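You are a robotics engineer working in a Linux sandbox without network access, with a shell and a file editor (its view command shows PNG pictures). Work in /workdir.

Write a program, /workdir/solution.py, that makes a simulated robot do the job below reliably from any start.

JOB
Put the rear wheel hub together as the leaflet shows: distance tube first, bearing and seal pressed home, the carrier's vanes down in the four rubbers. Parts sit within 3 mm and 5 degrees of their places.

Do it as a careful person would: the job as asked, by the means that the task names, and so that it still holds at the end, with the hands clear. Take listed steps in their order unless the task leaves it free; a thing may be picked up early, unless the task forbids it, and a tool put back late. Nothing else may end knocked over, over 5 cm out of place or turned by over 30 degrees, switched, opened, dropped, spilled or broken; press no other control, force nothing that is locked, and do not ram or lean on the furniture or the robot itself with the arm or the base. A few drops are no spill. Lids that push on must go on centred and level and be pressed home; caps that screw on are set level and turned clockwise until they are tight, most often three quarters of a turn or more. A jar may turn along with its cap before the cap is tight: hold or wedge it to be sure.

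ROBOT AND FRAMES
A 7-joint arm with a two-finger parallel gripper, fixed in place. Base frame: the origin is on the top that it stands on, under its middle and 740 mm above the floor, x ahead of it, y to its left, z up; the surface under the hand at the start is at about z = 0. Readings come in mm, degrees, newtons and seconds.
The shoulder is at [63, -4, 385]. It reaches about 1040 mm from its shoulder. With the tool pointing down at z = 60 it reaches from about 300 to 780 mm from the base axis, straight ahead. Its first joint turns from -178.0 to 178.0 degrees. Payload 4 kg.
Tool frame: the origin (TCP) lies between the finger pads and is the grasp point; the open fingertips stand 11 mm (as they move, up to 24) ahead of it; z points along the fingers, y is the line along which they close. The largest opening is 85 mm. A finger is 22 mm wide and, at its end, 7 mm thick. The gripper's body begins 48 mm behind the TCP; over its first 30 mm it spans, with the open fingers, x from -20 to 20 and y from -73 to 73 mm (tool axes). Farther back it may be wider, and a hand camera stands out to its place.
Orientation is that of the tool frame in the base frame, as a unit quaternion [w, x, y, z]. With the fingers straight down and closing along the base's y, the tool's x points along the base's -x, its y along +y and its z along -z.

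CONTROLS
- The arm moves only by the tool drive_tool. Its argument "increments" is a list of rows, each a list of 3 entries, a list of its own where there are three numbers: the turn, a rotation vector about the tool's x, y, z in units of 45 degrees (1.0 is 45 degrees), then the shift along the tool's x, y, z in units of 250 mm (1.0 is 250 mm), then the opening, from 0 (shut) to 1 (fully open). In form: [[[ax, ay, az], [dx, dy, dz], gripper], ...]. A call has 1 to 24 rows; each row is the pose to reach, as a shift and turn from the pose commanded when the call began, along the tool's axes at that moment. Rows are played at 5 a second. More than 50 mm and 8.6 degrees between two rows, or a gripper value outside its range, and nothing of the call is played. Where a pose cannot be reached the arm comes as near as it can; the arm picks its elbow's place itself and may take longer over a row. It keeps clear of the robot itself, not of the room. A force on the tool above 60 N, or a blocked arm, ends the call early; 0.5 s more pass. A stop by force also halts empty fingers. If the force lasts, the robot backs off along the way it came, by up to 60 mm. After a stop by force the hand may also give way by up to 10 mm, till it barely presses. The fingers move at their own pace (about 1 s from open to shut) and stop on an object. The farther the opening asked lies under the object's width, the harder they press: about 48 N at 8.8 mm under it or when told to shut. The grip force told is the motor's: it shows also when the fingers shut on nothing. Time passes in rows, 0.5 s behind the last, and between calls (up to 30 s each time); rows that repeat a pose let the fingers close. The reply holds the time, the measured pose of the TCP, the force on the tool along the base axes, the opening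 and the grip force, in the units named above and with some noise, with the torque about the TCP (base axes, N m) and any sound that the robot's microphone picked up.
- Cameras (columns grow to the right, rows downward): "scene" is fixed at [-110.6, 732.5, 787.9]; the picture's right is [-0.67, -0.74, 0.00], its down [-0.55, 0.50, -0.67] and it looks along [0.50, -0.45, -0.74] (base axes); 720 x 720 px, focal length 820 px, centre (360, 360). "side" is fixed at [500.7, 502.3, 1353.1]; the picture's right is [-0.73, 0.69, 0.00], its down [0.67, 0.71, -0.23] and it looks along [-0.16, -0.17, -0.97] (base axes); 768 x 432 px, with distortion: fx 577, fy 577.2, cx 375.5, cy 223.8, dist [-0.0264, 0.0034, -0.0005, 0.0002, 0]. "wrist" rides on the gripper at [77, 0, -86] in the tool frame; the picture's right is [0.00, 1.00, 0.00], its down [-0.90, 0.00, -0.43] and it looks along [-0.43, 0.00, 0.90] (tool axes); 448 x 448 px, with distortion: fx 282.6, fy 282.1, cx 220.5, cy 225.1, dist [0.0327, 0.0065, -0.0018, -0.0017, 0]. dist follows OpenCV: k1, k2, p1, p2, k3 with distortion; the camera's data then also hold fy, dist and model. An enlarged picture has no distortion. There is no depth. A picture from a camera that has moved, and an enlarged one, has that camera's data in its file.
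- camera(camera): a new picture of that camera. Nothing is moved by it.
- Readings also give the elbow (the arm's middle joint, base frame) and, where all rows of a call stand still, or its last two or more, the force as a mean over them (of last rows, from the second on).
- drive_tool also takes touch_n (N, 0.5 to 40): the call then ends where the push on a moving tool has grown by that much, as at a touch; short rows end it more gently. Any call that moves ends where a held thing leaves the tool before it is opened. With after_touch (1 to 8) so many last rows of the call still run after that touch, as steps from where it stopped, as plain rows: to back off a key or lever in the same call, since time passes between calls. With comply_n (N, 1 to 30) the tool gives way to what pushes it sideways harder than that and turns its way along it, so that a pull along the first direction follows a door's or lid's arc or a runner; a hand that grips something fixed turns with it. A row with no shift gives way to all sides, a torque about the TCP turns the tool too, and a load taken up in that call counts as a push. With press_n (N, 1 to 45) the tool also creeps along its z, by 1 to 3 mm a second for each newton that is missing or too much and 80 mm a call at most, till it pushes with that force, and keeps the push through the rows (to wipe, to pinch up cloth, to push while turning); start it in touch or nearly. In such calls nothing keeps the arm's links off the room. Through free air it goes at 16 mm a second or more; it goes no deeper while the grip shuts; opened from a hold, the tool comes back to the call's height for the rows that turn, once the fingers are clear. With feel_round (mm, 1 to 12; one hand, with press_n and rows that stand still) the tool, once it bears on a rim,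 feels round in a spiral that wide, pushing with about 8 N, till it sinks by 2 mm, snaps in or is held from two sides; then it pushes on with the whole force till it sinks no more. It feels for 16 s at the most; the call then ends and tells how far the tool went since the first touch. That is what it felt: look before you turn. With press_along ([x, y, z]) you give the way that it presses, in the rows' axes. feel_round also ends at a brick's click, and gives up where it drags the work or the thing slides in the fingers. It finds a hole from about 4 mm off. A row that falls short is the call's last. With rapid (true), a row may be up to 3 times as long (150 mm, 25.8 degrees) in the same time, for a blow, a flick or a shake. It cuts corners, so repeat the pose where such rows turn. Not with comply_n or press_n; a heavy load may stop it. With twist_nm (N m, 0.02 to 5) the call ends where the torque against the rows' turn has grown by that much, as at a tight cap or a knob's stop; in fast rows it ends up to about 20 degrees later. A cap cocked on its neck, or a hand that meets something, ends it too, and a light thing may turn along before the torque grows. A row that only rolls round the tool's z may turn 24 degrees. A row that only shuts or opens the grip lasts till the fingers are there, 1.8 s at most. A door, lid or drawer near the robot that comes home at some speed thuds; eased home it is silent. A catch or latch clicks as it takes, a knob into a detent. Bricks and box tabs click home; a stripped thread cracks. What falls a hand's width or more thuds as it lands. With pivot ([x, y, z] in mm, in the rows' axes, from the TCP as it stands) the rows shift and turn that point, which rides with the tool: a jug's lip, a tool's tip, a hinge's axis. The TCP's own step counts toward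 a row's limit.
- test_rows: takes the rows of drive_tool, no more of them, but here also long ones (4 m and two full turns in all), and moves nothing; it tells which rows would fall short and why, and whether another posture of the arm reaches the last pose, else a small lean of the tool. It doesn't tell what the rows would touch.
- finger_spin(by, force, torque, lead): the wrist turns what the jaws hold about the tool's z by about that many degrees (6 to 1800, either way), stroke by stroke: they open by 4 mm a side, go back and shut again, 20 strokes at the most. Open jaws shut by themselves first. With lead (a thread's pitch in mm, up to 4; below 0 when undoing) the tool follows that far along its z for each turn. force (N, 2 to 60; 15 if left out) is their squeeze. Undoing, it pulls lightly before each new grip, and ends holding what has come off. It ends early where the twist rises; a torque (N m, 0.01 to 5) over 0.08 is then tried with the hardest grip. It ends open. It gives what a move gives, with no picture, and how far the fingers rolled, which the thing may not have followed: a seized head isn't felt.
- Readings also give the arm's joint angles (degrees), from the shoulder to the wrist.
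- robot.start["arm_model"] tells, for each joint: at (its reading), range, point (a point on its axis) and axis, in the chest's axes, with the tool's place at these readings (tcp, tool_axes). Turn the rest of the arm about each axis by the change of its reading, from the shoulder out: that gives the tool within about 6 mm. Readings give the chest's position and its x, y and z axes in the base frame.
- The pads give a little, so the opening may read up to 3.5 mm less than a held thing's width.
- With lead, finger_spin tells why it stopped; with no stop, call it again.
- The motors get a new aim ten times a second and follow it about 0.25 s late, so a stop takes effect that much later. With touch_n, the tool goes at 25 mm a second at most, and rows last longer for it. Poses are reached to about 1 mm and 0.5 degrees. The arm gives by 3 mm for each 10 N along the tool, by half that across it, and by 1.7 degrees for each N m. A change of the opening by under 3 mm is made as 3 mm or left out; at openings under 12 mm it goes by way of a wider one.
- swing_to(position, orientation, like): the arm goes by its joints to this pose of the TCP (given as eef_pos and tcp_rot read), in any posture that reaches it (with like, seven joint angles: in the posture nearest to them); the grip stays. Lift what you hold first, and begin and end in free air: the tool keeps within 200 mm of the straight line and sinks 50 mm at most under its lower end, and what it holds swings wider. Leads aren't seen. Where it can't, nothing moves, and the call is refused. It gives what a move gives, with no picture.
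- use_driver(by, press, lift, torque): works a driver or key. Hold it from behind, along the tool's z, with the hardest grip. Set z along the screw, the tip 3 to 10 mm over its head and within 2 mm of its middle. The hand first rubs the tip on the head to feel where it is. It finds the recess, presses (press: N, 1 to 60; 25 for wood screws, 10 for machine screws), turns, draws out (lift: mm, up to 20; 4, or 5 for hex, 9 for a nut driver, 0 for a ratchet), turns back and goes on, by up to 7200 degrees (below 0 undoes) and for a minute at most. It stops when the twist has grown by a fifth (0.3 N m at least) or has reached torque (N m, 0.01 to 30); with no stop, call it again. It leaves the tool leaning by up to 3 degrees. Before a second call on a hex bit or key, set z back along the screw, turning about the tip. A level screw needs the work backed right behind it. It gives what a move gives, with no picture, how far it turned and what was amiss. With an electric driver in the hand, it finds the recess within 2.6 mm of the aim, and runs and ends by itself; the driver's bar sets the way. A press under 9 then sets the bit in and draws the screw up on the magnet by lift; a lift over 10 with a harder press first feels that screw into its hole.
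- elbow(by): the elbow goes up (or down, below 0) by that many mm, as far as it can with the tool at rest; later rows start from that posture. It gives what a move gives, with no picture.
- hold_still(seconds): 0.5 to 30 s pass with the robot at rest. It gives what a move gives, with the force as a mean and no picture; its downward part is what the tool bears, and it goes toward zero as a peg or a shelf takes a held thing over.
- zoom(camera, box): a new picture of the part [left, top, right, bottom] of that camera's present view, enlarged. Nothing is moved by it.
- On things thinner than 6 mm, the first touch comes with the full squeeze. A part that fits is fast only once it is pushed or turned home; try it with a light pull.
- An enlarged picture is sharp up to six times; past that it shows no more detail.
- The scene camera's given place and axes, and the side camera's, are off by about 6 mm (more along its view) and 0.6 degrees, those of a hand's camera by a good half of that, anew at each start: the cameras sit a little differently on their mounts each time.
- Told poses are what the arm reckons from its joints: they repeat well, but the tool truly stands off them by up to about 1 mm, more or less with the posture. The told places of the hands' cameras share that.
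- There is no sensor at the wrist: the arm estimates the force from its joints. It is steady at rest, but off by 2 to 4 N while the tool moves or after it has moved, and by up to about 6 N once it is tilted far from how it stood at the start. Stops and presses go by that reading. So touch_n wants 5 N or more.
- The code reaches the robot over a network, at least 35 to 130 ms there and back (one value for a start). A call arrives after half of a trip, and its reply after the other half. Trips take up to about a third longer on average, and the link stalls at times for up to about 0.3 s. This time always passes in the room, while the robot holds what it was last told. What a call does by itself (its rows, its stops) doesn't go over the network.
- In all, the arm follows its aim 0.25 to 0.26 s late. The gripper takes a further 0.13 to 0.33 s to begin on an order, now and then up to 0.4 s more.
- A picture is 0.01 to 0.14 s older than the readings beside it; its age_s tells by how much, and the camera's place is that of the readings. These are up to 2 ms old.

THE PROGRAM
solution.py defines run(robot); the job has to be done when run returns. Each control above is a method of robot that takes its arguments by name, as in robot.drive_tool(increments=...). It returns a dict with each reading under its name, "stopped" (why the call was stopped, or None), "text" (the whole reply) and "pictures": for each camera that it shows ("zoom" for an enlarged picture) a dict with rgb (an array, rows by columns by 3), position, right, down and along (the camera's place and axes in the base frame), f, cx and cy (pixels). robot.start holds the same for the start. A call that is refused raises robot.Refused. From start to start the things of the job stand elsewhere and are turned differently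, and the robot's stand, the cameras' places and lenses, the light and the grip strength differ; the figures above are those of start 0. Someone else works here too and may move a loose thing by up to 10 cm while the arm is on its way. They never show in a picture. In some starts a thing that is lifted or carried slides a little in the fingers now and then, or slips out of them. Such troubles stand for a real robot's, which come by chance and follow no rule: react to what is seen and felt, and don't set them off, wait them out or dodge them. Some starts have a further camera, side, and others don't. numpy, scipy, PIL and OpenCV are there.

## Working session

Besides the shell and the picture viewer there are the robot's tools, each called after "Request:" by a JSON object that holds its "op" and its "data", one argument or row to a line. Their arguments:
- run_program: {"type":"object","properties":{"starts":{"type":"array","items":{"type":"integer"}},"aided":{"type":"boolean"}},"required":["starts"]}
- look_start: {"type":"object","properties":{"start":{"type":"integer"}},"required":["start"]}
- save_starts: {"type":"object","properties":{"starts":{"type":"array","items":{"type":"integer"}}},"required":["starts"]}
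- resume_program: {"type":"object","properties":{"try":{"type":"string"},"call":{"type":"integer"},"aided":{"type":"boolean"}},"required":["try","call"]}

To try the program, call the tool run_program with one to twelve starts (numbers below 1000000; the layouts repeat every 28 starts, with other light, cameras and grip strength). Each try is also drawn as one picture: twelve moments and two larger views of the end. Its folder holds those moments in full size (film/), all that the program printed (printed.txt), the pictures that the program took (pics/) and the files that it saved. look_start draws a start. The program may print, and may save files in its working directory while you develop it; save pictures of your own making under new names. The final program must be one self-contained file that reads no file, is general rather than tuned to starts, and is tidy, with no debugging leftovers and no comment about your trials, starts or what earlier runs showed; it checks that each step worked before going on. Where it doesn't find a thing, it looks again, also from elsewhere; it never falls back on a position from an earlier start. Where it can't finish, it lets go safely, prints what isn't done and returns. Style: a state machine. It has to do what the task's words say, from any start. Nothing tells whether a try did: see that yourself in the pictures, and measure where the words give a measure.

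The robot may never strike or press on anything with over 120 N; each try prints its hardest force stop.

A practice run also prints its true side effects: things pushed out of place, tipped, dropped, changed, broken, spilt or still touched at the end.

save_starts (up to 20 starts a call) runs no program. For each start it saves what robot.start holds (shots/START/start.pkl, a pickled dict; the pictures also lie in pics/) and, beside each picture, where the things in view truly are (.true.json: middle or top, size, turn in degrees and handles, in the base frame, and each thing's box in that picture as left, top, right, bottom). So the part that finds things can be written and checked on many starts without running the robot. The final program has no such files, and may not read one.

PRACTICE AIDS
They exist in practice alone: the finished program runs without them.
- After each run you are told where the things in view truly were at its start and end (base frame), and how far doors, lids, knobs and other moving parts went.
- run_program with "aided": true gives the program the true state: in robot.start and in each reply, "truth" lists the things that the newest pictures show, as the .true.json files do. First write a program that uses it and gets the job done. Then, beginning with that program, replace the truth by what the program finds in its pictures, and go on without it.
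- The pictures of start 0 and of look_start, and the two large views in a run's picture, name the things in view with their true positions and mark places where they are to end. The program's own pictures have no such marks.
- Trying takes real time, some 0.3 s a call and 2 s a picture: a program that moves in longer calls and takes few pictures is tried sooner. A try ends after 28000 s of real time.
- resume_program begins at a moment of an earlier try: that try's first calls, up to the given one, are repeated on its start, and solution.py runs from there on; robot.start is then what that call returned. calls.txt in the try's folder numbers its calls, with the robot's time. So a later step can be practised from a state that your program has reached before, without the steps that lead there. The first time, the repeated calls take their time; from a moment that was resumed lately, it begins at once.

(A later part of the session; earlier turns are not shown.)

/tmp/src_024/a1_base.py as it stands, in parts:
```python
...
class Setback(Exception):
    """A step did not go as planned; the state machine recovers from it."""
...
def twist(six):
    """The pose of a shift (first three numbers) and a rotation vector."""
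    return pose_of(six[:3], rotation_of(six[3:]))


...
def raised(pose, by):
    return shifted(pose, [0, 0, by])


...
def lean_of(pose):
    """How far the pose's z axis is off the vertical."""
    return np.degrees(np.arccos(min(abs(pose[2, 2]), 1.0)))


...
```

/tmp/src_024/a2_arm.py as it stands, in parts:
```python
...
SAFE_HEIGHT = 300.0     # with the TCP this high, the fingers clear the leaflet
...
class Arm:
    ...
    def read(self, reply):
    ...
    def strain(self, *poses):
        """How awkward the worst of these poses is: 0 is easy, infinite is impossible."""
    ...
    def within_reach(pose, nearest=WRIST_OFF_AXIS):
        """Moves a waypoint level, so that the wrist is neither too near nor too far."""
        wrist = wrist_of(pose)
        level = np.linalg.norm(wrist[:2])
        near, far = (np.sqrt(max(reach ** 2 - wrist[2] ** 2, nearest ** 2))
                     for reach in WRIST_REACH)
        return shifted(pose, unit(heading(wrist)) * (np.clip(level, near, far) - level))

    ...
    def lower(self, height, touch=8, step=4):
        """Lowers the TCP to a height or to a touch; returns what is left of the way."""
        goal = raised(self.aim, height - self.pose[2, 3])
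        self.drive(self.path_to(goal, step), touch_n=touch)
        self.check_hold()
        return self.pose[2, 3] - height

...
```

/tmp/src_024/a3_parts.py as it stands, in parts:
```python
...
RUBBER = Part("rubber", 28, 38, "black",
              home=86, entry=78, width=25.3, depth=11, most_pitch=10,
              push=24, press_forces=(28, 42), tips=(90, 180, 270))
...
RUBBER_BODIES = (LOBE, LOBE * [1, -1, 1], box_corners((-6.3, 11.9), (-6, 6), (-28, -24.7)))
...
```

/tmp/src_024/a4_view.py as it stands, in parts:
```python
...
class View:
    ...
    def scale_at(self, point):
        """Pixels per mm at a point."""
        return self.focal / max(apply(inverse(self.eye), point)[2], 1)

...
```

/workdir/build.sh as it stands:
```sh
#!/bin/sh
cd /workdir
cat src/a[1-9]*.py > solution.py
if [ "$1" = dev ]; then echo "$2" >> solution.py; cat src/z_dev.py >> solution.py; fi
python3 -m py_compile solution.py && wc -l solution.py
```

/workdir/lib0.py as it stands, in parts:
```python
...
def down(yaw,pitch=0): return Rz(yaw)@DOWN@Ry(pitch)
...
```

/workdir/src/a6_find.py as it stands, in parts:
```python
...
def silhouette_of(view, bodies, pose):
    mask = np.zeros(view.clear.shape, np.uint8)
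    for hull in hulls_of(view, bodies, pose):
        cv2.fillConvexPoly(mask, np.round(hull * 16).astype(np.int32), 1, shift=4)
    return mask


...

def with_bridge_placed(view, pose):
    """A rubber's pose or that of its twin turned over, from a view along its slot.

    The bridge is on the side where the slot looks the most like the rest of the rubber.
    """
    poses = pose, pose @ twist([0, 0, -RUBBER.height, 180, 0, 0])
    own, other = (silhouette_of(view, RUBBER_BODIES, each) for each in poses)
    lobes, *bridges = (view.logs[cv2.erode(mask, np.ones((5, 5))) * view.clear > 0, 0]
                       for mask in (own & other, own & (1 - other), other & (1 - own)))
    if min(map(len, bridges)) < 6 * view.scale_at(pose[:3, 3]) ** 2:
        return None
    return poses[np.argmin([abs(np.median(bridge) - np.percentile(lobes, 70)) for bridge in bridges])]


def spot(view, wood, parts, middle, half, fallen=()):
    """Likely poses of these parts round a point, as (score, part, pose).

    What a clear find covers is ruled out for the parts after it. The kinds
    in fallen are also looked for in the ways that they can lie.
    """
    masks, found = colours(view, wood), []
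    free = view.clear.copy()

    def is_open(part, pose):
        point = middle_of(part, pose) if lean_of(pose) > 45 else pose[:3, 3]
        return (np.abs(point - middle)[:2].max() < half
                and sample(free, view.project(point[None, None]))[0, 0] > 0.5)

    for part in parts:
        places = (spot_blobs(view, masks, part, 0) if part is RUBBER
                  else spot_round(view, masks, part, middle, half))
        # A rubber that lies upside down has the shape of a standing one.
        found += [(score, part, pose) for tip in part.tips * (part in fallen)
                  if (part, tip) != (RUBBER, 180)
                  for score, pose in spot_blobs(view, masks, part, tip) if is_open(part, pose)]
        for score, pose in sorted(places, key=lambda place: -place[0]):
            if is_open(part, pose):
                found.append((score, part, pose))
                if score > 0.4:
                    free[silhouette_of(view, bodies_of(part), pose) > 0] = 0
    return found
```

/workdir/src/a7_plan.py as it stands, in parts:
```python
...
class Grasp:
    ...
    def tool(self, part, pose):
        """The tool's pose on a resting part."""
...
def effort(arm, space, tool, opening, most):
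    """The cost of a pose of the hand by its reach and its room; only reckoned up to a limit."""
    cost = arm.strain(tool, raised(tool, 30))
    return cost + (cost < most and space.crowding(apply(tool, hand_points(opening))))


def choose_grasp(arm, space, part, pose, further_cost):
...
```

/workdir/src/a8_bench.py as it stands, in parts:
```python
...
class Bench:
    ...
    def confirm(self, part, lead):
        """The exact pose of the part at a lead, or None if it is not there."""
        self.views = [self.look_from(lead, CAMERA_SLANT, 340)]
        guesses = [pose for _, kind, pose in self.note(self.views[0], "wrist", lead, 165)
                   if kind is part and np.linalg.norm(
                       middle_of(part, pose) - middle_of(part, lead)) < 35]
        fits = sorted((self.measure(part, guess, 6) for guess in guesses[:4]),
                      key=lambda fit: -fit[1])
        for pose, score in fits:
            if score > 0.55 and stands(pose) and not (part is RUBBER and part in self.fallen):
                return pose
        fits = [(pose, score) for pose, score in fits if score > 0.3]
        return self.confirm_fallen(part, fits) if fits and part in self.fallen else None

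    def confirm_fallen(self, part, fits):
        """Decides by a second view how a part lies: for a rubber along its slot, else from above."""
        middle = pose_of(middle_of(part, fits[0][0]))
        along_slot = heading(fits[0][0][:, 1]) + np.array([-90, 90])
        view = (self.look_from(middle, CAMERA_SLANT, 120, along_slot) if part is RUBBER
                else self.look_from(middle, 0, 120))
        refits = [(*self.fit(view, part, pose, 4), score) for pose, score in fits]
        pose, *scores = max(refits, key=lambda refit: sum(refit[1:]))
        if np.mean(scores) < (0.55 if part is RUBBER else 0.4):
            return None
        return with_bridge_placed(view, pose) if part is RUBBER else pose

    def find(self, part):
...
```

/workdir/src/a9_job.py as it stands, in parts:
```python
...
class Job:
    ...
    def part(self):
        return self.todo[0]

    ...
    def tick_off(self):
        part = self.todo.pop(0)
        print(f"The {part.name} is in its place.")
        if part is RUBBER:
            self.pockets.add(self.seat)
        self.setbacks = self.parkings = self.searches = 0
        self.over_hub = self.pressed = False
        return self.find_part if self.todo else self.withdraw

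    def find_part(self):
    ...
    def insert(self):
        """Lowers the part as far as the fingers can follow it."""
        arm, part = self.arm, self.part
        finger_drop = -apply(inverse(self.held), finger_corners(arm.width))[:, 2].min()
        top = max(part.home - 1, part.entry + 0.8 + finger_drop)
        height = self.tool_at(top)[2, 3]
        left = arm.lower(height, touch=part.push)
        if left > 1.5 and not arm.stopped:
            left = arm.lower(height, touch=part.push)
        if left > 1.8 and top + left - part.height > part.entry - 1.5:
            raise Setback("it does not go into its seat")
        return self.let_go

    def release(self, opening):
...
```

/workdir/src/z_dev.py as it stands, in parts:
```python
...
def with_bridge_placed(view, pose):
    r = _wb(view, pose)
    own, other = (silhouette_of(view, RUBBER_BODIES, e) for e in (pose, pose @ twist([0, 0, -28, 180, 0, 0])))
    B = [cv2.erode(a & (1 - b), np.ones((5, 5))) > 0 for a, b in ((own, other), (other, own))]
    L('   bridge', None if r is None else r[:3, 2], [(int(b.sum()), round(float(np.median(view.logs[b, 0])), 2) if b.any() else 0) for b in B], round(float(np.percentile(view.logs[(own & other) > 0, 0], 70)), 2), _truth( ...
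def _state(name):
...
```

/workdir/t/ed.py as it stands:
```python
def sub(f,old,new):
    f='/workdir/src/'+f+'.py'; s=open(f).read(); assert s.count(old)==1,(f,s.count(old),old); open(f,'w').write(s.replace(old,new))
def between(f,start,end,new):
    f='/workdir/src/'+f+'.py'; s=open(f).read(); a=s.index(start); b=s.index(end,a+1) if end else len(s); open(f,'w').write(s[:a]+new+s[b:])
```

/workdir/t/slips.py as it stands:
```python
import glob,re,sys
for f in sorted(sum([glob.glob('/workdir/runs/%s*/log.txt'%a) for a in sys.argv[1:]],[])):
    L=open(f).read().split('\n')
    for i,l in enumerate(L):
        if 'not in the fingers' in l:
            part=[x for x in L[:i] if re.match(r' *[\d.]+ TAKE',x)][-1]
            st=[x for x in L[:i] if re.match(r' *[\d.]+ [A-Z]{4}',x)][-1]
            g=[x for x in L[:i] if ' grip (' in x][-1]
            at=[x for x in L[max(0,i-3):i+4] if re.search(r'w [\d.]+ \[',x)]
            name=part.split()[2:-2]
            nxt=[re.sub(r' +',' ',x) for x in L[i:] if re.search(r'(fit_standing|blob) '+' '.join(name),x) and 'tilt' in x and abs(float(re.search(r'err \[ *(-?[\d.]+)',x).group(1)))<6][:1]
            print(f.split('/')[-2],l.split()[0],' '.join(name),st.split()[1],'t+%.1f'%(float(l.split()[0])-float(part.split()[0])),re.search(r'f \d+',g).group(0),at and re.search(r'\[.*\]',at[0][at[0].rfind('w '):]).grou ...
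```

```bash
cd /workdir && cat > /tmp/e.py <<'E'
exec(open('/workdir/t/ed.py').read())
between('a6_find','def with_bridge_placed','def spot(view','''def turned_over(part, pose):
    return pose @ twist([0, 0, -part.height, 180, 0, 0])


def with_bridge_placed(view, pose):
    """A rubber's pose or that of its twin turned over, from a view along its slot.

    Where the bridge is not, the warm colour of the bench shows through.
    """
    poses = pose, turned_over(RUBBER, pose)
    own, other = (silhouette_of(view, RUBBER_BODIES, each) for each in poses)
    bridges = [view.logs[cv2.erode(mask, np.ones((5, 5))) * view.clear > 0]
               for mask in (own & (1 - other), other & (1 - own))]
    if min(map(len, bridges)) < 6 * view.scale_at(pose[:3, 3]) ** 2:
        return None
    return poses[np.argmin([np.median(logs[:, 0] - logs[:, 2]) for logs in bridges])]


''')
sub('a8_bench','return self.confirm_fallen(part, fits) if fits and part in self.fallen else None','return self.confirm_fallen(part, lead, fits) if fits and part in self.fallen else None')
sub('a8_bench','def confirm_fallen(self, part, fits):','def confirm_fallen(self, part, lead, fits):')
sub('a8_bench','''        return with_bridge_placed(view, pose) if part is RUBBER else pose
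''','''        if part is RUBBER:
            return with_bridge_placed(view, pose)
        # On its edge a round part looks alike from both sides; the lead tells how it was set down.
        reversed_ = lean_of(pose) > 45 and pose[:3, 2] @ lead[:3, 2] < 0
        return turned_over(part, pose) if reversed_ else pose
''')
between('a9_job','        left = arm.lower(height, touch=part.push)','        return self.let_go','''        left = arm.lower(height, touch=part.push)
        if left > 1.5:
            firmer = arm.stopped and left < part.entry + part.height - top + 1
            left = arm.lower(height, touch=min(part.push * (2 if firmer else 1), 30))
        if left > max(1.8, (part.entry + part.height - top) / 2):
            raise Setback("it does not go into its seat")
''')
sub('a7_plan','''    cost = arm.strain(tool, raised(tool, 30))
''','''    cost = arm.strain(tool, raised(tool, 30))
    if cost < most and np.isinf(arm.strain(arm.within_reach(raised(tool, SAFE_HEIGHT - tool[2, 3])))):
        return np.inf
''')
sub('z_dev',"[(int(b.sum()), round(float(np.median(view.logs[b, 0])), 2) if b.any() else 0) for b in B], round(float(np.percentile(view.logs[(own & other) > 0, 0], 70)), 2),","[(int(b.sum()), round(float(np.median(view.logs[b, 0] - view.logs[b, 2])), 2) if b.any() else 0) for b in B],")
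E
python3 /tmp/e.py && ./build.sh dev && sed -n '/def insert/,/def release/p' src/a9_job.py
```

```text
1854 solution.py
    def insert(self):
        """Lowers the part as far as the fingers can follow it."""
        arm, part = self.arm, self.part
        finger_drop = -apply(inverse(self.held), finger_corners(arm.width))[:, 2].min()
        top = max(part.home - 1, part.entry + 0.8 + finger_drop)
        height = self.tool_at(top)[2, 3]
        left = arm.lower(height, touch=part.push)
        if left > 1.5:
            firmer = arm.stopped and left < part.entry + part.height - top + 1
            left = arm.lower(height, touch=min(part.push * (2 if firmer else 1), 30))
        if left > max(1.8, (part.entry + part.height - top) / 2):
            raise Setback("it does not go into its seat")
        return self.let_go

    def release(self, opening):
```

```bash
cd /workdir && cat > /tmp/e.py <<'E'
exec(open('/workdir/t/ed.py').read())
between('a9_job','        left = arm.lower(height, touch=part.push)','        return self.let_go','''        way_in = part.entry + part.height - top
        left = arm.lower(height, touch=part.push)
        if 1.5 < left < way_in + 1:
            left = arm.lower(height, touch=part.push + 12)
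        if left > max(1.8, way_in / 2):
            raise Setback("it does not go into its seat")
''')
E
python3 /tmp/e.py && ./build.sh dev
```

```text
1854 solution.py
```

Request:
{"op": "run_program", "data": {
  "starts": [61,62,63,64,65,66,67,68,69,84,85,86],
  "aided": true
}}

```text
start 61: the program ran to its end; ended at 632 s after 470 calls; force stops 0; side effects: none; picture: runs/026_start61/film.png
truly, at the start (base frame, mm): rear wheel hub middle [416.0, -252.0, 39.0], turned 10.0 degrees; long distance tube middle [507.0, -418.0, 28.0], turned -135.0 degrees; sprocket carrier middle [628.0, -260.0, 27.0], turned 69.0 degrees; gold axle collar middle [335.0, -386.0, 13.0], turned -41.0 degrees; black damper rubber middle [239.0, -214.0, 14.0], turned 67.0 degrees; black damper rubber middle [179.0, -391.0, 14.0], turned 86.0 degrees; black damper rubber middle [505.0, -106.0, 14.0], turned 97.0 degrees; black damper rubber middle [372.0, -92.0, 14.0], turned 165.0 degrees; wheel bearing middle [577.0, -399.0, 6.0], turned 40.0 degrees; brown dust seal middle [795.0, -399.0, 5.0], turned -123.0 degrees
truly, at the end (base frame, mm): rear wheel hub middle [416.0, -252.0, 39.0], turned 10.0 degrees; long distance tube middle [416.0, -252.0, 42.0], turned -125.0 degrees; sprocket carrier middle [417.0, -252.0, 93.0], turned 99.0 degrees; gold axle collar middle [417.0, -252.0, 123.0], turned -21.0 degrees; black damper rubber middle [456.0, -246.0, 72.0], turned 9.0 degrees; black damper rubber middle [423.0, -292.0, 72.0], turned -80.0 degrees; black damper rubber middle [410.0, -212.0, 72.0], turned 99.0 degrees; black damper rubber middle [377.0, -259.0, 72.0], turned -170.0 degrees; wheel bearing middle [416.0, -252.0, 76.0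], turned 94.0 degrees; brown dust seal middle [417.0, -252.0, 120.0], turned -131.0 degrees; leaflet middle [422.0, 84.0, 133.0], turned -4.0 degrees
The hub is put together.
clock 632 calls 470 pics 106 real 590

start 62: the program ran to its end; ended at 639 s after 474 calls; force stops 0; side effects: none; picture: runs/026_start62/film.png
truly, at the start (base frame, mm): rear wheel hub middle [452.0, 167.0, 39.0], turned 35.0 degrees; long distance tube middle [643.0, 165.0, 28.0], turned -109.0 degrees; sprocket carrier middle [612.0, 392.0, 27.0], turned -42.0 degrees; gold axle collar middle [295.0, -172.0, 13.0], turned 97.0 degrees; black damper rubber middle [310.0, 48.0, 14.0], turned -157.0 degrees; black damper rubber middle [427.0, -104.0, 14.0], turned -172.0 degrees; black damper rubber middle [468.0, -38.0, 14.0], turned 43.0 degrees; black damper rubber middle [343.0, -124.0, 14.0], turned 43.0 degrees; wheel bearing middle [630.0, 236.0, 6.0], turned -16.0 degrees; brown dust seal middle [601.0, 128.0, 5.0], turned 135.0 degrees
truly, at the end (base frame, mm): rear wheel hub middle [453.0, 167.0, 39.0], turned 35.0 degrees; long distance tube middle [452.0, 167.0, 42.0], turned -89.0 degrees; sprocket carrier middle [454.0, 168.0, 93.0], turned -56.0 degrees; gold axle collar middle [454.0, 168.0, 123.0], turned 148.0 degrees; black damper rubber middle [430.0, 200.0, 72.0], turned 125.0 degrees; black damper rubber middle [476.0, 134.0, 72.0], turned -55.0 degrees; black damper rubber middle [486.0, 190.0, 72.0], turned 34.0 degrees; black damper rubber middle [420.0, 144.0, 72.0], turned -145.0 degrees; wheel bearing middle [453.0, 167.0, 76.0], turned -29.0 degrees; brown dust seal middle [454.0, 168.0, 120.0], turned 147.0 degrees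; leaflet middle [235.0, 303.0, 133.0], turned 57.0 degrees
The hub is put together.
clock 639 calls 474 pics 99 real 615

start 63: the program ran to its end; ended at 596 s after 450 calls; force stops 0; side effects: none; picture: runs/026_start63/film.png
truly, at the start (base frame, mm): rear wheel hub middle [460.0, 113.0, 39.0], turned 144.0 degrees; long distance tube middle [586.0, 192.0, 28.0], turned 124.0 degrees; sprocket carrier middle [705.0, 407.0, 27.0], turned 78.0 degrees; gold axle collar middle [499.0, -36.0, 13.0], turned -25.0 degrees; black damper rubber middle [376.0, 211.0, 14.0], turned -56.0 degrees; black damper rubber middle [381.0, -132.0, 14.0], turned 129.0 degrees; black damper rubber middle [585.0, 70.0, 14.0], turned 139.0 degrees; black damper rubber middle [311.0, 7.0, 14.0], turned -49.0 degrees; wheel bearing middle [596.0, 312.0, 6.0], turned 32.0 degrees; brown dust seal middle [504.0, 322.0, 5.0], turned -60.0 degrees; leaflet middle [265.0, 370.0, 133.0], turned 48.0 degrees
truly, at the end (base frame, mm): rear wheel hub middle [460.0, 113.0, 39.0], turned 144.0 degrees; long distance tube middle [460.0, 113.0, 42.0], turned 114.0 degrees; sprocket carrier middle [461.0, 114.0, 93.0], turned 54.0 degrees; gold axle collar middle [461.0, 114.0, 123.0], turned -16.0 degrees; black damper rubber middle [493.0, 90.0, 72.0], turned -35.0 degrees; black damper rubber middle [428.0, 137.0, 72.0], turned 144.0 degrees; black damper rubber middle [437.0, 81.0, 72.0], turned -126.0 degrees; wheel bearing middle [460.0, 113.0, 76.0], turned 42.0 degrees; brown dust seal middle [461.0, 114.0, 120.0], turned -81.0 degrees; leaflet middle [265.0, 370.0, 133.0], turned 48.0 degrees
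The hub is put together.
clock 596 calls 450 pics 99 real 546

start 64: the program ran to its end; ended at 876 s after 633 calls; force stops 0; side effects: none; picture: runs/026_start64/film.png
truly, at the start (base frame, mm): rear wheel hub middle [509.0, 175.0, 39.0], turned 45.0 degrees; long distance tube middle [486.0, 21.0, 28.0], turned -31.0 degrees; sprocket carrier middle [626.0, 379.0, 27.0], turned -69.0 degrees; gold axle collar middle [585.0, -4.0, 13.0], turned 84.0 degrees; black damper rubber middle [363.0, 135.0, 14.0], turned -124.0 degrees; black damper rubber middle [325.0, -112.0, 14.0], turned -7.0 degrees; black damper rubber middle [401.0, -3.0, 14.0], turned -142.0 degrees; black damper rubber middle [313.0, 60.0, 14.0], turned -33.0 degrees; wheel bearing middle [608.0, 56.0, 6.0], turned 32.0 degrees; brown dust seal middle [677.0, 146.0, 5.0], turned 172.0 degrees
truly, at the end (base frame, mm): rear wheel hub middle [509.0, 175.0, 39.0], turned 45.0 degrees; long distance tube middle [510.0, 174.0, 42.0], turned -22.0 degrees; sprocket carrier middle [510.0, 175.0, 93.0], turned -45.0 degrees; gold axle collar middle [510.0, 175.0, 123.0], turned 98.0 degrees; black damper rubber middle [481.0, 204.0, 72.0], turned 135.0 degrees; black damper rubber middle [538.0, 203.0, 72.0], turned 44.0 degrees; black damper rubber middle [538.0, 146.0, 72.0], turned -45.0 degrees; black damper rubber middle [481.0, 146.0, 72.0], turned -135.0 degrees; wheel bearing middle [509.0, 175.0, 76.0], turned 32.0 degrees; brown dust seal middle [510.0, 175.0, 120.0], turned 168.0 degrees; leaflet middle [306.0, 390.0, 133.0], turned 21.0 degrees
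The hub is put together.
clock 876 calls 633 pics 169 real 806

start 65: the program ran to its end; ended at 656 s after 467 calls; force stops 0; side effects: none; picture: runs/026_start65/film.png
truly, at the start (base frame, mm): rear wheel hub middle [448.0, -272.0, 39.0], turned 4.0 degrees; long distance tube middle [538.0, -399.0, 28.0], turned 141.0 degrees; sprocket carrier middle [660.0, -207.0, 27.0], turned 132.0 degrees; gold axle collar middle [165.0, -230.0, 13.0], turned 68.0 degrees; black damper rubber middle [269.0, -149.0, 14.0], turned 63.0 degrees; black damper rubber middle [265.0, -285.0, 14.0], turned 171.0 degrees; black damper rubber middle [174.0, -299.0, 14.0], turned -57.0 degrees; black damper rubber middle [468.0, -135.0, 14.0], turned 63.0 degrees; wheel bearing middle [759.0, -372.0, 6.0], turned -20.0 degrees; brown dust seal middle [657.0, -375.0, 5.0], turned -116.0 degrees; leaflet middle [454.0, 41.0, 133.0], turned -10.0 degrees
truly, at the end (base frame, mm): rear wheel hub middle [448.0, -272.0, 39.0], turned 4.0 degrees; long distance tube middle [448.0, -273.0, 42.0], turned 150.0 degrees; sprocket carrier middle [449.0, -272.0, 93.0], turned 94.0 degrees; gold axle collar middle [449.0, -272.0, 123.0], turned 89.0 degrees; black damper rubber middle [446.0, -232.0, 72.0], turned 94.0 degrees; black damper rubber middle [451.0, -313.0, 72.0], turned -87.0 degrees; black damper rubber middle [489.0, -270.0, 72.0], turned 4.0 degrees; black damper rubber middle [408.0, -275.0, 72.0], turned -176.0 degrees; wheel bearing middle [448.0, -272.0, 76.0], turned -26.0 degrees; brown dust seal middle [449.0, -272.0, 120.0], turned -96.0 degrees; leaflet middle [454.0, 41.0, 133.0], turned -10.0 degrees
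The hub is put together.
clock 656 calls 467 pics 106 real 608

start 66: the program ran to its end; ended at 764 s after 555 calls; force stops 0; side effects: hub collar is still touched; picture: runs/026_start66/film.png
truly, at the start (base frame, mm): rear wheel hub middle [427.0, -270.0, 39.0], turned 175.0 degrees; long distance tube middle [328.0, -425.0, 28.0], turned -81.0 degrees; sprocket carrier middle [667.0, -178.0, 27.0], turned -67.0 degrees; gold axle collar middle [608.0, -381.0, 13.0], turned 89.0 degrees; black damper rubber middle [266.0, -350.0, 14.0], turned -165.0 degrees; black damper rubber middle [265.0, -270.0, 14.0], turned -95.0 degrees; black damper rubber middle [205.0, -193.0, 14.0], turned -66.0 degrees; black damper rubber middle [194.0, -37.0, 14.0], turned 83.0 degrees; wheel bearing middle [671.0, -355.0, 6.0], turned -54.0 degrees; brown dust seal middle [429.0, -398.0, 5.0], turned 17.0 degrees
truly, at the end (base frame, mm): rear wheel hub middle [427.0, -270.0, 39.0], turned 175.0 degrees; long distance tube middle [427.0, -270.0, 42.0], turned -48.0 degrees; sprocket carrier middle [428.0, -271.0, 93.0], turned -95.0 degrees; gold axle collar middle [604.0, -378.0, 92.0], turned 88.0 degrees; black damper rubber middle [424.0, -311.0, 72.0], turned -95.0 degrees; black damper rubber middle [467.0, -274.0, 72.0], turned -5.0 degrees; black damper rubber middle [431.0, -230.0, 72.0], turned 85.0 degrees; black damper rubber middle [387.0, -267.0, 72.0], turned 175.0 degrees; wheel bearing middle [427.0, -270.0, 76.0], turned -58.0 degrees; brown dust seal middle [428.0, -271.0, 120.0], turned 58.0 degrees
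Not done: collar.
clock 763 calls 555 pics 108 real 719

start 67: the program ran to its end; ended at 688 s after 486 calls; force stops 0; side effects: none; picture: runs/026_start67/film.png
truly, at the start (base frame, mm): rear wheel hub middle [418.0, 180.0, 39.0], turned 146.0 degrees; long distance tube middle [726.0, 233.0, 28.0], turned -128.0 degrees; sprocket carrier middle [590.0, 299.0, 27.0], turned 104.0 degrees; gold axle collar middle [559.0, -48.0, 13.0], turned -82.0 degrees; black damper rubber middle [507.0, 33.0, 14.0], turned -58.0 degrees; black damper rubber middle [331.0, -144.0, 14.0], turned 121.0 degrees; black damper rubber middle [370.0, 9.0, 14.0], turned -110.0 degrees; black damper rubber middle [225.0, 15.0, 14.0], turned -45.0 degrees; wheel bearing middle [593.0, 101.0, 6.0], turned 151.0 degrees; brown dust seal middle [778.0, 315.0, 5.0], turned 66.0 degrees; leaflet middle [263.0, 337.0, 133.0], turned 47.0 degrees
truly, at the end (base frame, mm): rear wheel hub middle [418.0, 180.0, 39.0], turned 146.0 degrees; long distance tube middle [418.0, 180.0, 42.0], turned -115.0 degrees; sprocket carrier middle [418.0, 180.0, 93.0], turned 146.0 degrees; gold axle collar middle [418.0, 181.0, 123.0], turned -55.0 degrees; black damper rubber middle [396.0, 147.0, 72.0], turned -124.0 degrees; black damper rubber middle [385.0, 203.0, 72.0], turned 146.0 degrees; black damper rubber middle [452.0, 158.0, 72.0], turned -34.0 degrees; black damper rubber middle [441.0, 214.0, 72.0], turned 56.0 degrees; wheel bearing middle [418.0, 180.0, 76.0], turned 164.0 degrees; brown dust seal middle [418.0, 180.0, 120.0], turned 57.0 degrees; leaflet middle [263.0, 337.0, 133.0], turned 47.0 degrees
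The hub is put together.
clock 688 calls 486 pics 119 real 661

start 68: the program ran to its end; ended at 531 s after 406 calls; force stops 0; side effects: none; picture: runs/026_start68/film.png
truly, at the start (base frame, mm): rear wheel hub middle [251.0, 407.0, 39.0], turned 19.0 degrees; long distance tube middle [412.0, 611.0, 28.0], turned -58.0 degrees; sprocket carrier middle [199.0, 700.0, 27.0], turned -105.0 degrees; gold axle collar middle [247.0, 137.0, 13.0], turned 37.0 degrees; black damper rubber middle [114.0, 387.0, 14.0], turned 6.0 degrees; black damper rubber middle [280.0, 228.0, 14.0], turned 67.0 degrees; black damper rubber middle [383.0, 194.0, 14.0], turned -13.0 degrees; black damper rubber middle [391.0, 349.0, 14.0], turned -7.0 degrees; wheel bearing middle [345.0, 582.0, 6.0], turned -178.0 degrees; brown dust seal middle [351.0, 648.0, 5.0], turned 179.0 degrees
truly, at the end (base frame, mm): rear wheel hub middle [251.0, 407.0, 39.0], turned 19.0 degrees; long distance tube middle [250.0, 407.0, 42.0], turned -59.0 degrees; sprocket carrier middle [250.0, 407.0, 93.0], turned -161.0 degrees; gold axle collar middle [250.0, 408.0, 123.0], turned 71.0 degrees; black damper rubber middle [237.0, 445.0, 72.0], turned 110.0 degrees; black damper rubber middle [213.0, 394.0, 72.0], turned -161.0 degrees; black damper rubber middle [289.0, 421.0, 72.0], turned 20.0 degrees; black damper rubber middle [264.0, 369.0, 72.0], turned -70.0 degrees; wheel bearing middle [251.0, 407.0, 76.0], turned -173.0 degrees; brown dust seal middle [250.0, 407.0, 120.0], turned 152.0 degrees; leaflet middle [-89.0, 462.0, 133.0], turned 100.0 degrees
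The hub is put together.
clock 531 calls 406 pics 91 real 517

start 69: the program ran to its end; ended at 635 s after 471 calls; force stops 0; side effects: none; picture: runs/026_start69/film.png
truly, at the start (base frame, mm): rear wheel hub middle [456.0, -236.0, 39.0], turned 156.0 degrees; long distance tube middle [676.0, -399.0, 28.0], turned 28.0 degrees; sprocket carrier middle [670.0, -229.0, 27.0], turned 166.0 degrees; gold axle collar middle [191.0, -124.0, 13.0], turned 108.0 degrees; black damper rubber middle [112.0, -227.0, 14.0], turned -125.0 degrees; black damper rubber middle [209.0, -256.0, 14.0], turned 77.0 degrees; black damper rubber middle [297.0, -286.0, 14.0], turned 7.0 degrees; black damper rubber middle [290.0, -116.0, 14.0], turned -106.0 degrees; wheel bearing middle [342.0, -383.0, 6.0], turned -139.0 degrees; brown dust seal middle [514.0, -412.0, 5.0], turned 180.0 degrees
truly, at the end (base frame, mm): rear wheel hub middle [457.0, -236.0, 39.0], turned 156.0 degrees; long distance tube middle [457.0, -237.0, 42.0], turned 29.0 degrees; sprocket carrier middle [457.0, -236.0, 93.0], turned 155.0 degrees; gold axle collar middle [457.0, -237.0, 123.0], turned 131.0 degrees; black damper rubber middle [420.0, -220.0, 72.0], turned 156.0 degrees; black damper rubber middle [494.0, -253.0, 72.0], turned -25.0 degrees; black damper rubber middle [474.0, -200.0, 72.0], turned 65.0 degrees; black damper rubber middle [440.0, -273.0, 72.0], turned -114.0 degrees; wheel bearing middle [457.0, -236.0, 76.0], turned -104.0 degrees; brown dust seal middle [457.0, -236.0, 120.0], turned -160.0 degrees; leaflet middle [438.0, 32.0, 133.0], turned -3.0 degrees
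The hub is put together.
clock 635 calls 471 pics 99 real 600

start 84: the program ran to its end; ended at 584 s after 419 calls; force stops 0; side effects: none; picture: runs/026_start84/film.png
truly, at the start (base frame, mm): rear wheel hub middle [299.0, 231.0, 39.0], turned -96.0 degrees; long distance tube middle [144.0, 176.0, 28.0], turned 48.0 degrees; sprocket carrier middle [112.0, 306.0, 27.0], turned 6.0 degrees; gold axle collar middle [577.0, 142.0, 13.0], turned -50.0 degrees; black damper rubber middle [367.0, 379.0, 14.0], turned -15.0 degrees; black damper rubber middle [294.0, 82.0, 14.0], turned 77.0 degrees; black damper rubber middle [492.0, 261.0, 14.0], turned -90.0 degrees; black damper rubber middle [549.0, 347.0, 14.0], turned 28.0 degrees; wheel bearing middle [432.0, 354.0, 6.0], turned 5.0 degrees; brown dust seal middle [259.0, 386.0, 5.0], turned -133.0 degrees
truly, at the end (base frame, mm): rear wheel hub middle [299.0, 231.0, 39.0], turned -96.0 degrees; long distance tube middle [298.0, 231.0, 42.0], turned 83.0 degrees; sprocket carrier middle [299.0, 231.0, 93.0], turned -7.0 degrees; gold axle collar middle [299.0, 231.0, 123.0], turned -27.0 degrees; black damper rubber middle [295.0, 191.0, 72.0], turned -96.0 degrees; black damper rubber middle [259.0, 236.0, 72.0], turned 174.0 degrees; black damper rubber middle [339.0, 227.0, 72.0], turned -6.0 degrees; black damper rubber middle [304.0, 271.0, 72.0], turned 83.0 degrees; wheel bearing middle [299.0, 231.0, 76.0], turned 30.0 degrees; brown dust seal middle [299.0, 231.0, 120.0], turned -144.0 degrees; leaflet middle [360.0, -87.0, 133.0], turned -180.0 degrees
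The hub is put together.
clock 584 calls 419 pics 90 real 563

start 85: the program ran to its end; ended at 785 s after 641 calls; force stops 0; side effects: none; picture: runs/026_start85/film.png
truly, at the start (base frame, mm): rear wheel hub middle [422.0, -293.0, 39.0], turned -27.0 degrees; long distance tube middle [435.0, -433.0, 28.0], turned 104.0 degrees; sprocket carrier middle [785.0, -186.0, 27.0], turned -19.0 degrees; gold axle collar middle [608.0, -374.0, 13.0], turned -145.0 degrees; black damper rubber middle [410.0, -149.0, 14.0], turned 108.0 degrees; black damper rubber middle [134.0, -193.0, 14.0], turned -30.0 degrees; black damper rubber middle [253.0, -200.0, 14.0], turned -63.0 degrees; black damper rubber middle [209.0, -322.0, 14.0], turned 136.0 degrees; wheel bearing middle [571.0, -243.0, 6.0], turned 91.0 degrees; brown dust seal middle [705.0, -329.0, 5.0], turned -29.0 degrees; leaflet middle [407.0, 53.0, 133.0], turned 1.0 degrees
truly, at the end (base frame, mm): rear wheel hub middle [422.0, -293.0, 39.0], turned -27.0 degrees; long distance tube middle [422.0, -294.0, 42.0], turned 100.0 degrees; sprocket carrier middle [785.0, -186.0, 27.0], turned -19.0 degrees; gold axle collar middle [608.0, -374.0, 13.0], turned -145.0 degrees; black damper rubber middle [580.0, -55.0, 15.0], turned 90.0 degrees; black damper rubber middle [402.0, -329.0, 72.0], turned -118.0 degrees; black damper rubber middle [386.0, -274.0, 73.0], turned 152.0 degrees; black damper rubber middle [441.0, -258.0, 72.0], turned 62.0 degrees; wheel bearing middle [422.0, -293.0, 76.0], turned 77.0 degrees; brown dust seal middle [705.0, -329.0, 5.0], turned -29.0 degrees
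Not done: rubber, sprocket carrier, dust seal, collar.
clock 777 calls 641 pics 331 real 865

start 86: the program ran to its end; ended at 702 s after 510 calls; force stops 0; side effects: none; picture: runs/026_start86/film.png
truly, at the start (base frame, mm): rear wheel hub middle [443.0, 166.0, 39.0], turned 165.0 degrees; long distance tube middle [728.0, 206.0, 28.0], turned 126.0 degrees; sprocket carrier middle [627.0, 332.0, 27.0], turned -170.0 degrees; gold axle collar middle [529.0, -44.0, 13.0], turned 54.0 degrees; black damper rubber middle [383.0, -52.0, 14.0], turned -2.0 degrees; black damper rubber middle [296.0, -172.0, 14.0], turned -144.0 degrees; black damper rubber middle [467.0, -86.0, 14.0], turned -42.0 degrees; black damper rubber middle [291.0, 61.0, 14.0], turned 135.0 degrees; wheel bearing middle [618.0, 84.0, 6.0], turned 108.0 degrees; brown dust seal middle [802.0, 257.0, 5.0], turned 47.0 degrees; white guide shoe middle [153.0, -195.0, 9.0], turned 135.0 degrees
truly, at the end (base frame, mm): rear wheel hub middle [443.0, 166.0, 39.0], turned 165.0 degrees; long distance tube middle [443.0, 166.0, 42.0], turned 139.0 degrees; sprocket carrier middle [443.0, 166.0, 93.0], turned 165.0 degrees; gold axle collar middle [443.0, 167.0, 123.0], turned 83.0 degrees; black damper rubber middle [453.0, 205.0, 72.0], turned 75.0 degrees; black damper rubber middle [482.0, 156.0, 72.0], turned -14.0 degrees; black damper rubber middle [433.0, 128.0, 72.0], turned -104.0 degrees; black damper rubber middle [404.0, 177.0, 72.0], turned 165.0 degrees; wheel bearing middle [443.0, 166.0, 76.0], turned 124.0 degrees; brown dust seal middle [443.0, 166.0, 120.0], turned 66.0 degrees; leaflet middle [242.0, 348.0, 133.0], turned 53.0 degrees
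The hub is put together.
clock 701 calls 510 pics 133 real 659
```

```bash
cd /workdir && python3 t/slips.py 026; grep -h "!!" runs/026*/log.txt | sed 's/^ *[0-9.]* //' | sort | uniq -c; sed 's/  */ /g' runs/026_start66/log.txt | cut -c1-170 | awk '$1>640' | grep -v "note\|settle" | head -48
```

```text
026_start64 388.2 rubber ALIGN t+8.1 f 42 [411.2, 109.2, 203.2] -> ('[ 324.3 -110.7 28. ]', 'tilt 0')
026_start64 514.1 rubber CARRY t+5.3 f 26 [439.5, 87.1, 134.5] -> ('[423.3 106.6 15.4]', 'tilt 90')
026_start85 297.6 rubber CARRY t+5.6 f 50 [409.4, -146.9, 203.8] -> ('[ 253.9 -201.5 28. ]', 'tilt 0')
026_start85 489.8 rubber PARK t+14.7 f 29 [613.9, -214.3, 158.5] -> []
026_start86 176.9 rubber CARRY t+4.0 f 43 [467.9, -86.8, 106.1] -> ('[382.6 -51.5 28. ]', 'tilt 0')
026_start86 461.2 sprocket carrier TAKE t+3.5 f 42 [628.2, 331.3, 78.2] -> ('[627.9 332.9 54. ]', 'tilt 0')
      2 !! SETBACK it does not go into its seat
      3 !! SETBACK it is no longer where it was
      6 !! SETBACK it is not in the fingers
      8 !! SETBACK the arm fell short of a pose
 644.1 lower left 0.2 push 1.9 at [ 608.5 -381.5 55.1] off [ 0.4 -0.4] 
 644.1 fit_standing collar [ 608.4 -381.3 25. ] y0.0 l0.0 moved [ 0.3 -0.2 0. ] s0.91 err [ 0.4 -0.3 -0.5] yaw 89.0 tilt 0 f080
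 649.0 lower left -0.2 push 2.1 at [ 608.6 -381.1 38.9] off [0.2 0.2] 
 649.0 TAKE collar call 467
 650.8 grip (0.0,) w 24.8 f 38 
 652.0 CARRY collar call 469
 654.4 fit_held collar [ 608.1 -381.3 190.3] y0.0 l0.1 moved [-0.3 0.6 -0. ] s0.83 err [ 0.2 -0.3 -0.2] yaw 89.0 tilt 0 f081
 654.4 ALIGN collar call 471
 658.0 travel [ 428. -270.6 183.3] y-34.7 l0.3 q [-31 36 8 102 -7 43 8]
 660.0 fit_held collar [ 427.7 -270.1 157.2] y-4.7 l0.1 moved [-0. 0. 0.] s0.83 err [-0.3 -0.1 -0.3] yaw 84.0 tilt 0 f082
 660.0 fit_standing hub with its carrier [ 427.9 -270.8 120. ] y-4.9 l0.0 moved [ 0.3 -0.3 0. ] s0.60 err [ -0.1 0.2 -33. ] yaw -95.0 tilt 0 f083
 662.4 INSERT collar call 478
 664.1 lower left 13.2 push 1.5 at [ 428.8 -271.5 161.6] off [ 0.3 -0.3] stopped in row 6: the force on
 665.7 lower left 9.7 push 22.2 at [ 427.4 -270.4 158.1] off [-1.1 0.8] 
 665.7 !! SETBACK it does not go into its seat
 665.7 RECOVER collar call 480
 668.1 grip (0.0,) w 24.8 f 38 
 668.1 CARRY collar call 482
 670.5 fit_held collar [ 422.3 -266.5 190. ] y-3.9 l13.4 moved [-4.6 3.3 -1.3] s0.69 err [-3.3 1.9 -4.2] yaw 82.0 tilt 16 f084
 670.5 ALIGN collar call 485
 673.1 travel [ 435.9 -276. 182.4] y-35.1 l13.6 q [-31 45 9 85 -6 64 6]
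 677.1 fit_held collar [ 428.4 -270.2 156.8] y-5.0 l0.1 moved [ 0. -0. -0.] s0.74 err [-3.5 2.8 -2.7] yaw 83.0 tilt 2 f085
 677.1 fit_standing hub with its carrier [ 428.4 -270.9 120. ] y-4.9 l0.0 moved [ 0.5 -0.1 0. ] s0.53 err [ 0.4 0.1 -33. ] yaw -95.0 tilt 0 f086
 681.4 INSERT collar call 496
 683.3 lower left 9.1 push 1.3 at [ 436. -276.4 159.3] off [-0.3 0.1] stopped in row 7: the force on
 684.7 lower left 9.1 push 18.5 at [ 436.4 -276.8 159.3] off [ 0.1 -0.3] 
 684.7 !! SETBACK it does not go into its seat
 684.7 RECOVER collar call 498
 687.1 grip (0.0,) w 24.8 f 38 
 687.1 CARRY collar call 500
 689.5 PARK collar call 502
 693.5 ~ SHORT as far as the arm can: row 4 (row 4: joint 4 at its end (1 is at the shoulder); short by 18.0 mm and 0.0 degrees) joints allow a turn about the tool's z of
 694.6 ~ SHORT as far as the arm can: row 1 (row 1: joint 4 at its end (1 is at the shoulder); short by 15.0 mm and 1.0 degrees) joints allow a turn about the tool's z of
 695.6 ~ SHORT as far as the arm can: row 1 (row 1: joint 4 at its end (1 is at the shoulder); short by 14.0 mm and 1.0 degrees) joints allow a turn about the tool's z of
 696.7 ~ SHORT as far as the arm can: row 1 (row 1: joint 4 at its end (1 is at the shoulder); short by 12.0 mm and 1.0 degrees) joints allow a turn about the tool's z of
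 696.7 !! SETBACK the arm fell short of a pose
 696.7 RECOVER collar call 507
 697.9 grip (0.0,) w 24.8 f 38 
 697.9 CARRY collar call 508
 699.9 PARK collar call 509
 702.9 ~ SHORT as far as the arm can: row 4 (row 4: joint 4 at its end (1 is at the shoulder); short by 18.0 mm and 0.0 degrees) joints allow a turn about the tool's z of
 704.0 ~ SHORT as far as the arm can: row 1 (row 1: joint 4 at its end (1 is at the shoulder); short by 15.0 mm and 0.0 degrees) joints allow a turn about the tool's z of
 705.1 ~ SHORT as far as the arm can: row 1 (row 1: joint 4 at its end (1 is at the shoulder); short by 13.0 mm and 1.0 degrees) joints allow a turn about the tool's z of
 706.2 ~ SHORT as far as the arm can: row 1 (row 1: joint 4 at its end (1 is at the shoulder); short by 12.0 mm and 1.0 degrees) joints allow a turn about the tool's z of
 706.2 !! SETBACK the arm fell short of a pose
 706.2 RECOVER collar call 514
 707.4 grip (0.0,) w 24.8 f 38 
 707.4 CARRY collar call 515
```

```bash
cd /workdir && grep -n "!!" runs/026_start85/log.txt | head -3; sed 's/  */ /g' runs/026_start85/log.txt | cut -c1-230 | awk '/not in the fingers/{f=1} f' | grep -E "note|rubber|filled" | grep -E "rubb" | grep -v "fit_held\|ALIGN\|CARRY\|TAKE\|INSERT\|LET_GO\|PRESS\|APPROACH\|PLAN" | head -50
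```

```text
203: 297.6 !! SETBACK it is not in the fingers
335: 489.8 !! SETBACK it is not in the fingers
 297.6 RECOVER rubber call 217
 302.2 INSPECT_HUB rubber call 220
 305.0 FIND_PART rubber call 222
 306.7 note wrist [('rubb', 0.78, 254, -201), ('rubb', 0.72, 210, -322), ('rubb', 0.54, 370, -83), ('rubb', 0.52, 247, -189), ('rubb', 0.52, 371, -84), ('rubb', 0.5, 357, -73), ('rubb', 0.46, 250, -189), ('rubb', 0.45, 219, -333),
 306.7 fit_standing rubber [ 253.9 -201.5 28. ] y-63.0 l0.0 moved [-0.9 -0.3 0. ] s0.96 err [ 0.9 -1.5 -0. ] yaw -63.0 tilt 0 f040
 306.7 fit_standing rubber [ 248.7 -191.6 15.4] y116.7 l90.0 moved [ 0.7 -2.1 0. ] s0.34 err [ 2. -4.1 1.4] yaw -63.0 tilt 0 f041
 306.7 fit_standing rubber [ 247.9 -191.1 15.4] y123.8 l90.0 moved [-2.4 -1.9 0. ] s0.23 err [ 2.7 -2.7 1.4] yaw -63.0 tilt 0 f042
 309.6 fit_standing rubber [ 254. -200.9 28. ] y-62.8 l0.0 moved [0.1 0.6 0. ] s0.96 err [ 1. -0.9 -0. ] yaw -63.0 tilt 0 f043
 309.6 fit_standing rubber [ 248.5 -190.1 15.4] y116.7 l90.0 moved [-0.1 1.5 0. ] s0.41 err [ 1.8 -2.6 1.4] yaw -63.0 tilt 0 f044
 318.3 fit_standing rubber [ 254. -200.4 28. ] y-62.9 l0.0 moved [-0.1 0.5 0. ] s0.92 err [ 1. -0.4 -0. ] yaw -63.0 tilt 0 f045
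 323.4 fit_standing rubber [ 254. -200.3 28. ] y-63.0 l0.0 moved [0.1 0.2 0. ] s0.92 err [ 1. -0.3 -0. ] yaw -63.0 tilt 0 f046
 366.4 INSPECT_HUB rubber call 267
 372.2 TICK_OFF rubber call 270
 372.2 FIND_PART rubber call 270
 374.5 note wrist [('rubb', 0.74, 209, -323), ('rubb', 0.47, 198, -314), ('rubb', 0.44, 220, -331)]
 374.5 fit_standing rubber [ 209.3 -323.2 28. ] y135.8 l0.0 moved [-0.6 0. 0. ] s0.96 err [ 0.3 -1.2 0. ] yaw 136.0 tilt 0 f051
 374.5 fit_standing rubber [ 199.6 -314.6 15.4] y135.4 l90.0 moved [ 0.7 -0.3 0. ] s0.29 err [ 0.6 -2.4 1.4] yaw 136.0 tilt 0 f052
 374.5 fit_standing rubber [ 222.2 -335. 15.4] y-44.4 l90.0 moved [ 1.5 -3. 0. ] s0.23 err [ 3.2 -3.2 1.4] yaw 136.0 tilt 0 f053
 377.4 fit_standing rubber [ 209.7 -322.9 28. ] y135.8 l0.0 moved [0.4 0.3 0. ] s0.96 err [ 0.7 -0.9 0. ] yaw 136.0 tilt 0 f054
 384.6 fit_standing rubber [ 209.3 -322.4 28. ] y135.7 l0.0 moved [-0.4 0.4 0. ] s0.93 err [ 0.3 -0.4 0. ] yaw 136.0 tilt 0 f055
 390.7 fit_standing rubber [ 209.5 -322.5 28. ] y135.8 l0.0 moved [ 0.2 -0. 0. ] s0.92 err [ 0.5 -0.5 0. ] yaw 136.0 tilt 0 f056
 432.3 INSPECT_HUB rubber call 317
 436.5 TICK_OFF rubber call 320
 436.5 FIND_PART rubber call 320
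 438.5 note wrist [('rubb', 0.65, 379, -80), ('rubb', 0.61, 378, -80), ('rubb', 0.45, 369, -69)]
 438.5 fit_standing rubber [375.6 -82.5 15.4] y-53.3 l90.0 moved [-3.6 -1.8 0. ] s0.89 err [ 1.2 -0.3 0.4] yaw 128.0 tilt 90 f061
 438.5 fit_standing rubber [374.8 -82.1 15.4] y-53.0 l90.0 moved [-3.4 -1.5 0. ] s0.56 err [0.4 0.1 0.4] yaw 128.0 tilt 90 f062
 438.5 fit_standing rubber [370.5 -71.3 28. ] y141.0 l0.0 moved [ 1.1 -1.4 0. ] s0.20 err [ 4.5 -0.3 -1. ] yaw 128.0 tilt 90 f063
 441.6 fit_standing rubber [375.5 -82.9 15.4] y-53.1 l90.0 moved [-0.1 -0.4 0. ] s0.88 err [ 1.1 -0.7 0.4] yaw 128.0 tilt 90 f064
 441.6 fit_standing rubber [375. -82.1 15.4] y-53.1 l90.0 moved [ 0.1 -0.1 0. ] s0.60 err [0.6 0. 0.4] yaw 128.0 tilt 90 f065
 481.2 PARK rubber call 348
 489.8 RECOVER rubber call 352
 495.0 INSPECT_HUB rubber call 355
 497.4 FIND_PART rubber call 357
 509.4 note scene [('rubb', 0.78, 579, -61), ('rubb', 0.69, 580, -60), ('rubb', 0.58, 580, -46), ('carr', 0.38, 544, -19)]
 509.4 note wrist [('seal', 0.5, 707, -327), ('rubb', 0.28, 766, -236), ('rubb', 0.26, 771, -222), ('rubb', 0.24, 771, -222)]
 525.3 note scene [('rubb', 0.74, 578, -61), ('rubb', 0.66, 580, -60), ('rubb', 0.57, 579, -46), ('carr', 0.29, 542, -19), ('carr', 0.24, 522, -33)]
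 534.0 note scene [('rubb', 0.8, 579, -61), ('rubb', 0.69, 580, -60), ('rubb', 0.59, 580, -46), ('carr', 0.39, 544, -19)]
 546.8 note scene [('rubb', 0.77, 579, -61), ('rubb', 0.68, 580, -60), ('rubb', 0.57, 580, -46), ('carr', 0.38, 544, -19)]
 546.8 note wrist [('rubb', 0.24, 802, -121)]
 546.8 note wrist [('seal', 0.67, 706, -326), ('rubb', 0.64, 582, -67), ('rubb', 0.6, 582, -67), ('carr', 0.44, 780, -180), ('coll', 0.38, 614, -358), ('rubb', 0.3, 583, -53)]
 546.8 note wrist [('rubb', 0.66, 581, -68), ('rubb', 0.63, 581, -68), ('rubb', 0.36, 582, -54)]
 560.3 note scene [('rubb', 0.77, 578, -61), ('rubb', 0.68, 580, -60), ('rubb', 0.57, 580, -46), ('carr', 0.38, 544, -19)]
 571.6 note scene [('rubb', 0.77, 579, -61), ('rubb', 0.68, 580, -60), ('rubb', 0.57, 580, -46), ('carr', 0.31, 544, -19)]
 582.0 note wrist [('rubb', 0.28, 539, -498), ('rubb', 0.27, 538, -482), ('rubb', 0.27, 540, -497)]
 595.0 note scene [('rubb', 0.79, 579, -61), ('rubb', 0.69, 580, -60), ('rubb', 0.58, 580, -46), ('carr', 0.39, 544, -19)]
 595.0 INSPECT_HUB rubber call 454
 606.4 FIND_PART rubber call 456
 612.1 note scene [('rubb', 0.8, 579, -61), ('rubb', 0.7, 581, -60), ('rubb', 0.57, 581, -46), ('carr', 0.38, 544, -19)]
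 612.1 note wrist [('rubb', 0.53, 576, -71), ('rubb', 0.52, 577, -72), ('rubb', 0.49, 578, -58)]
```

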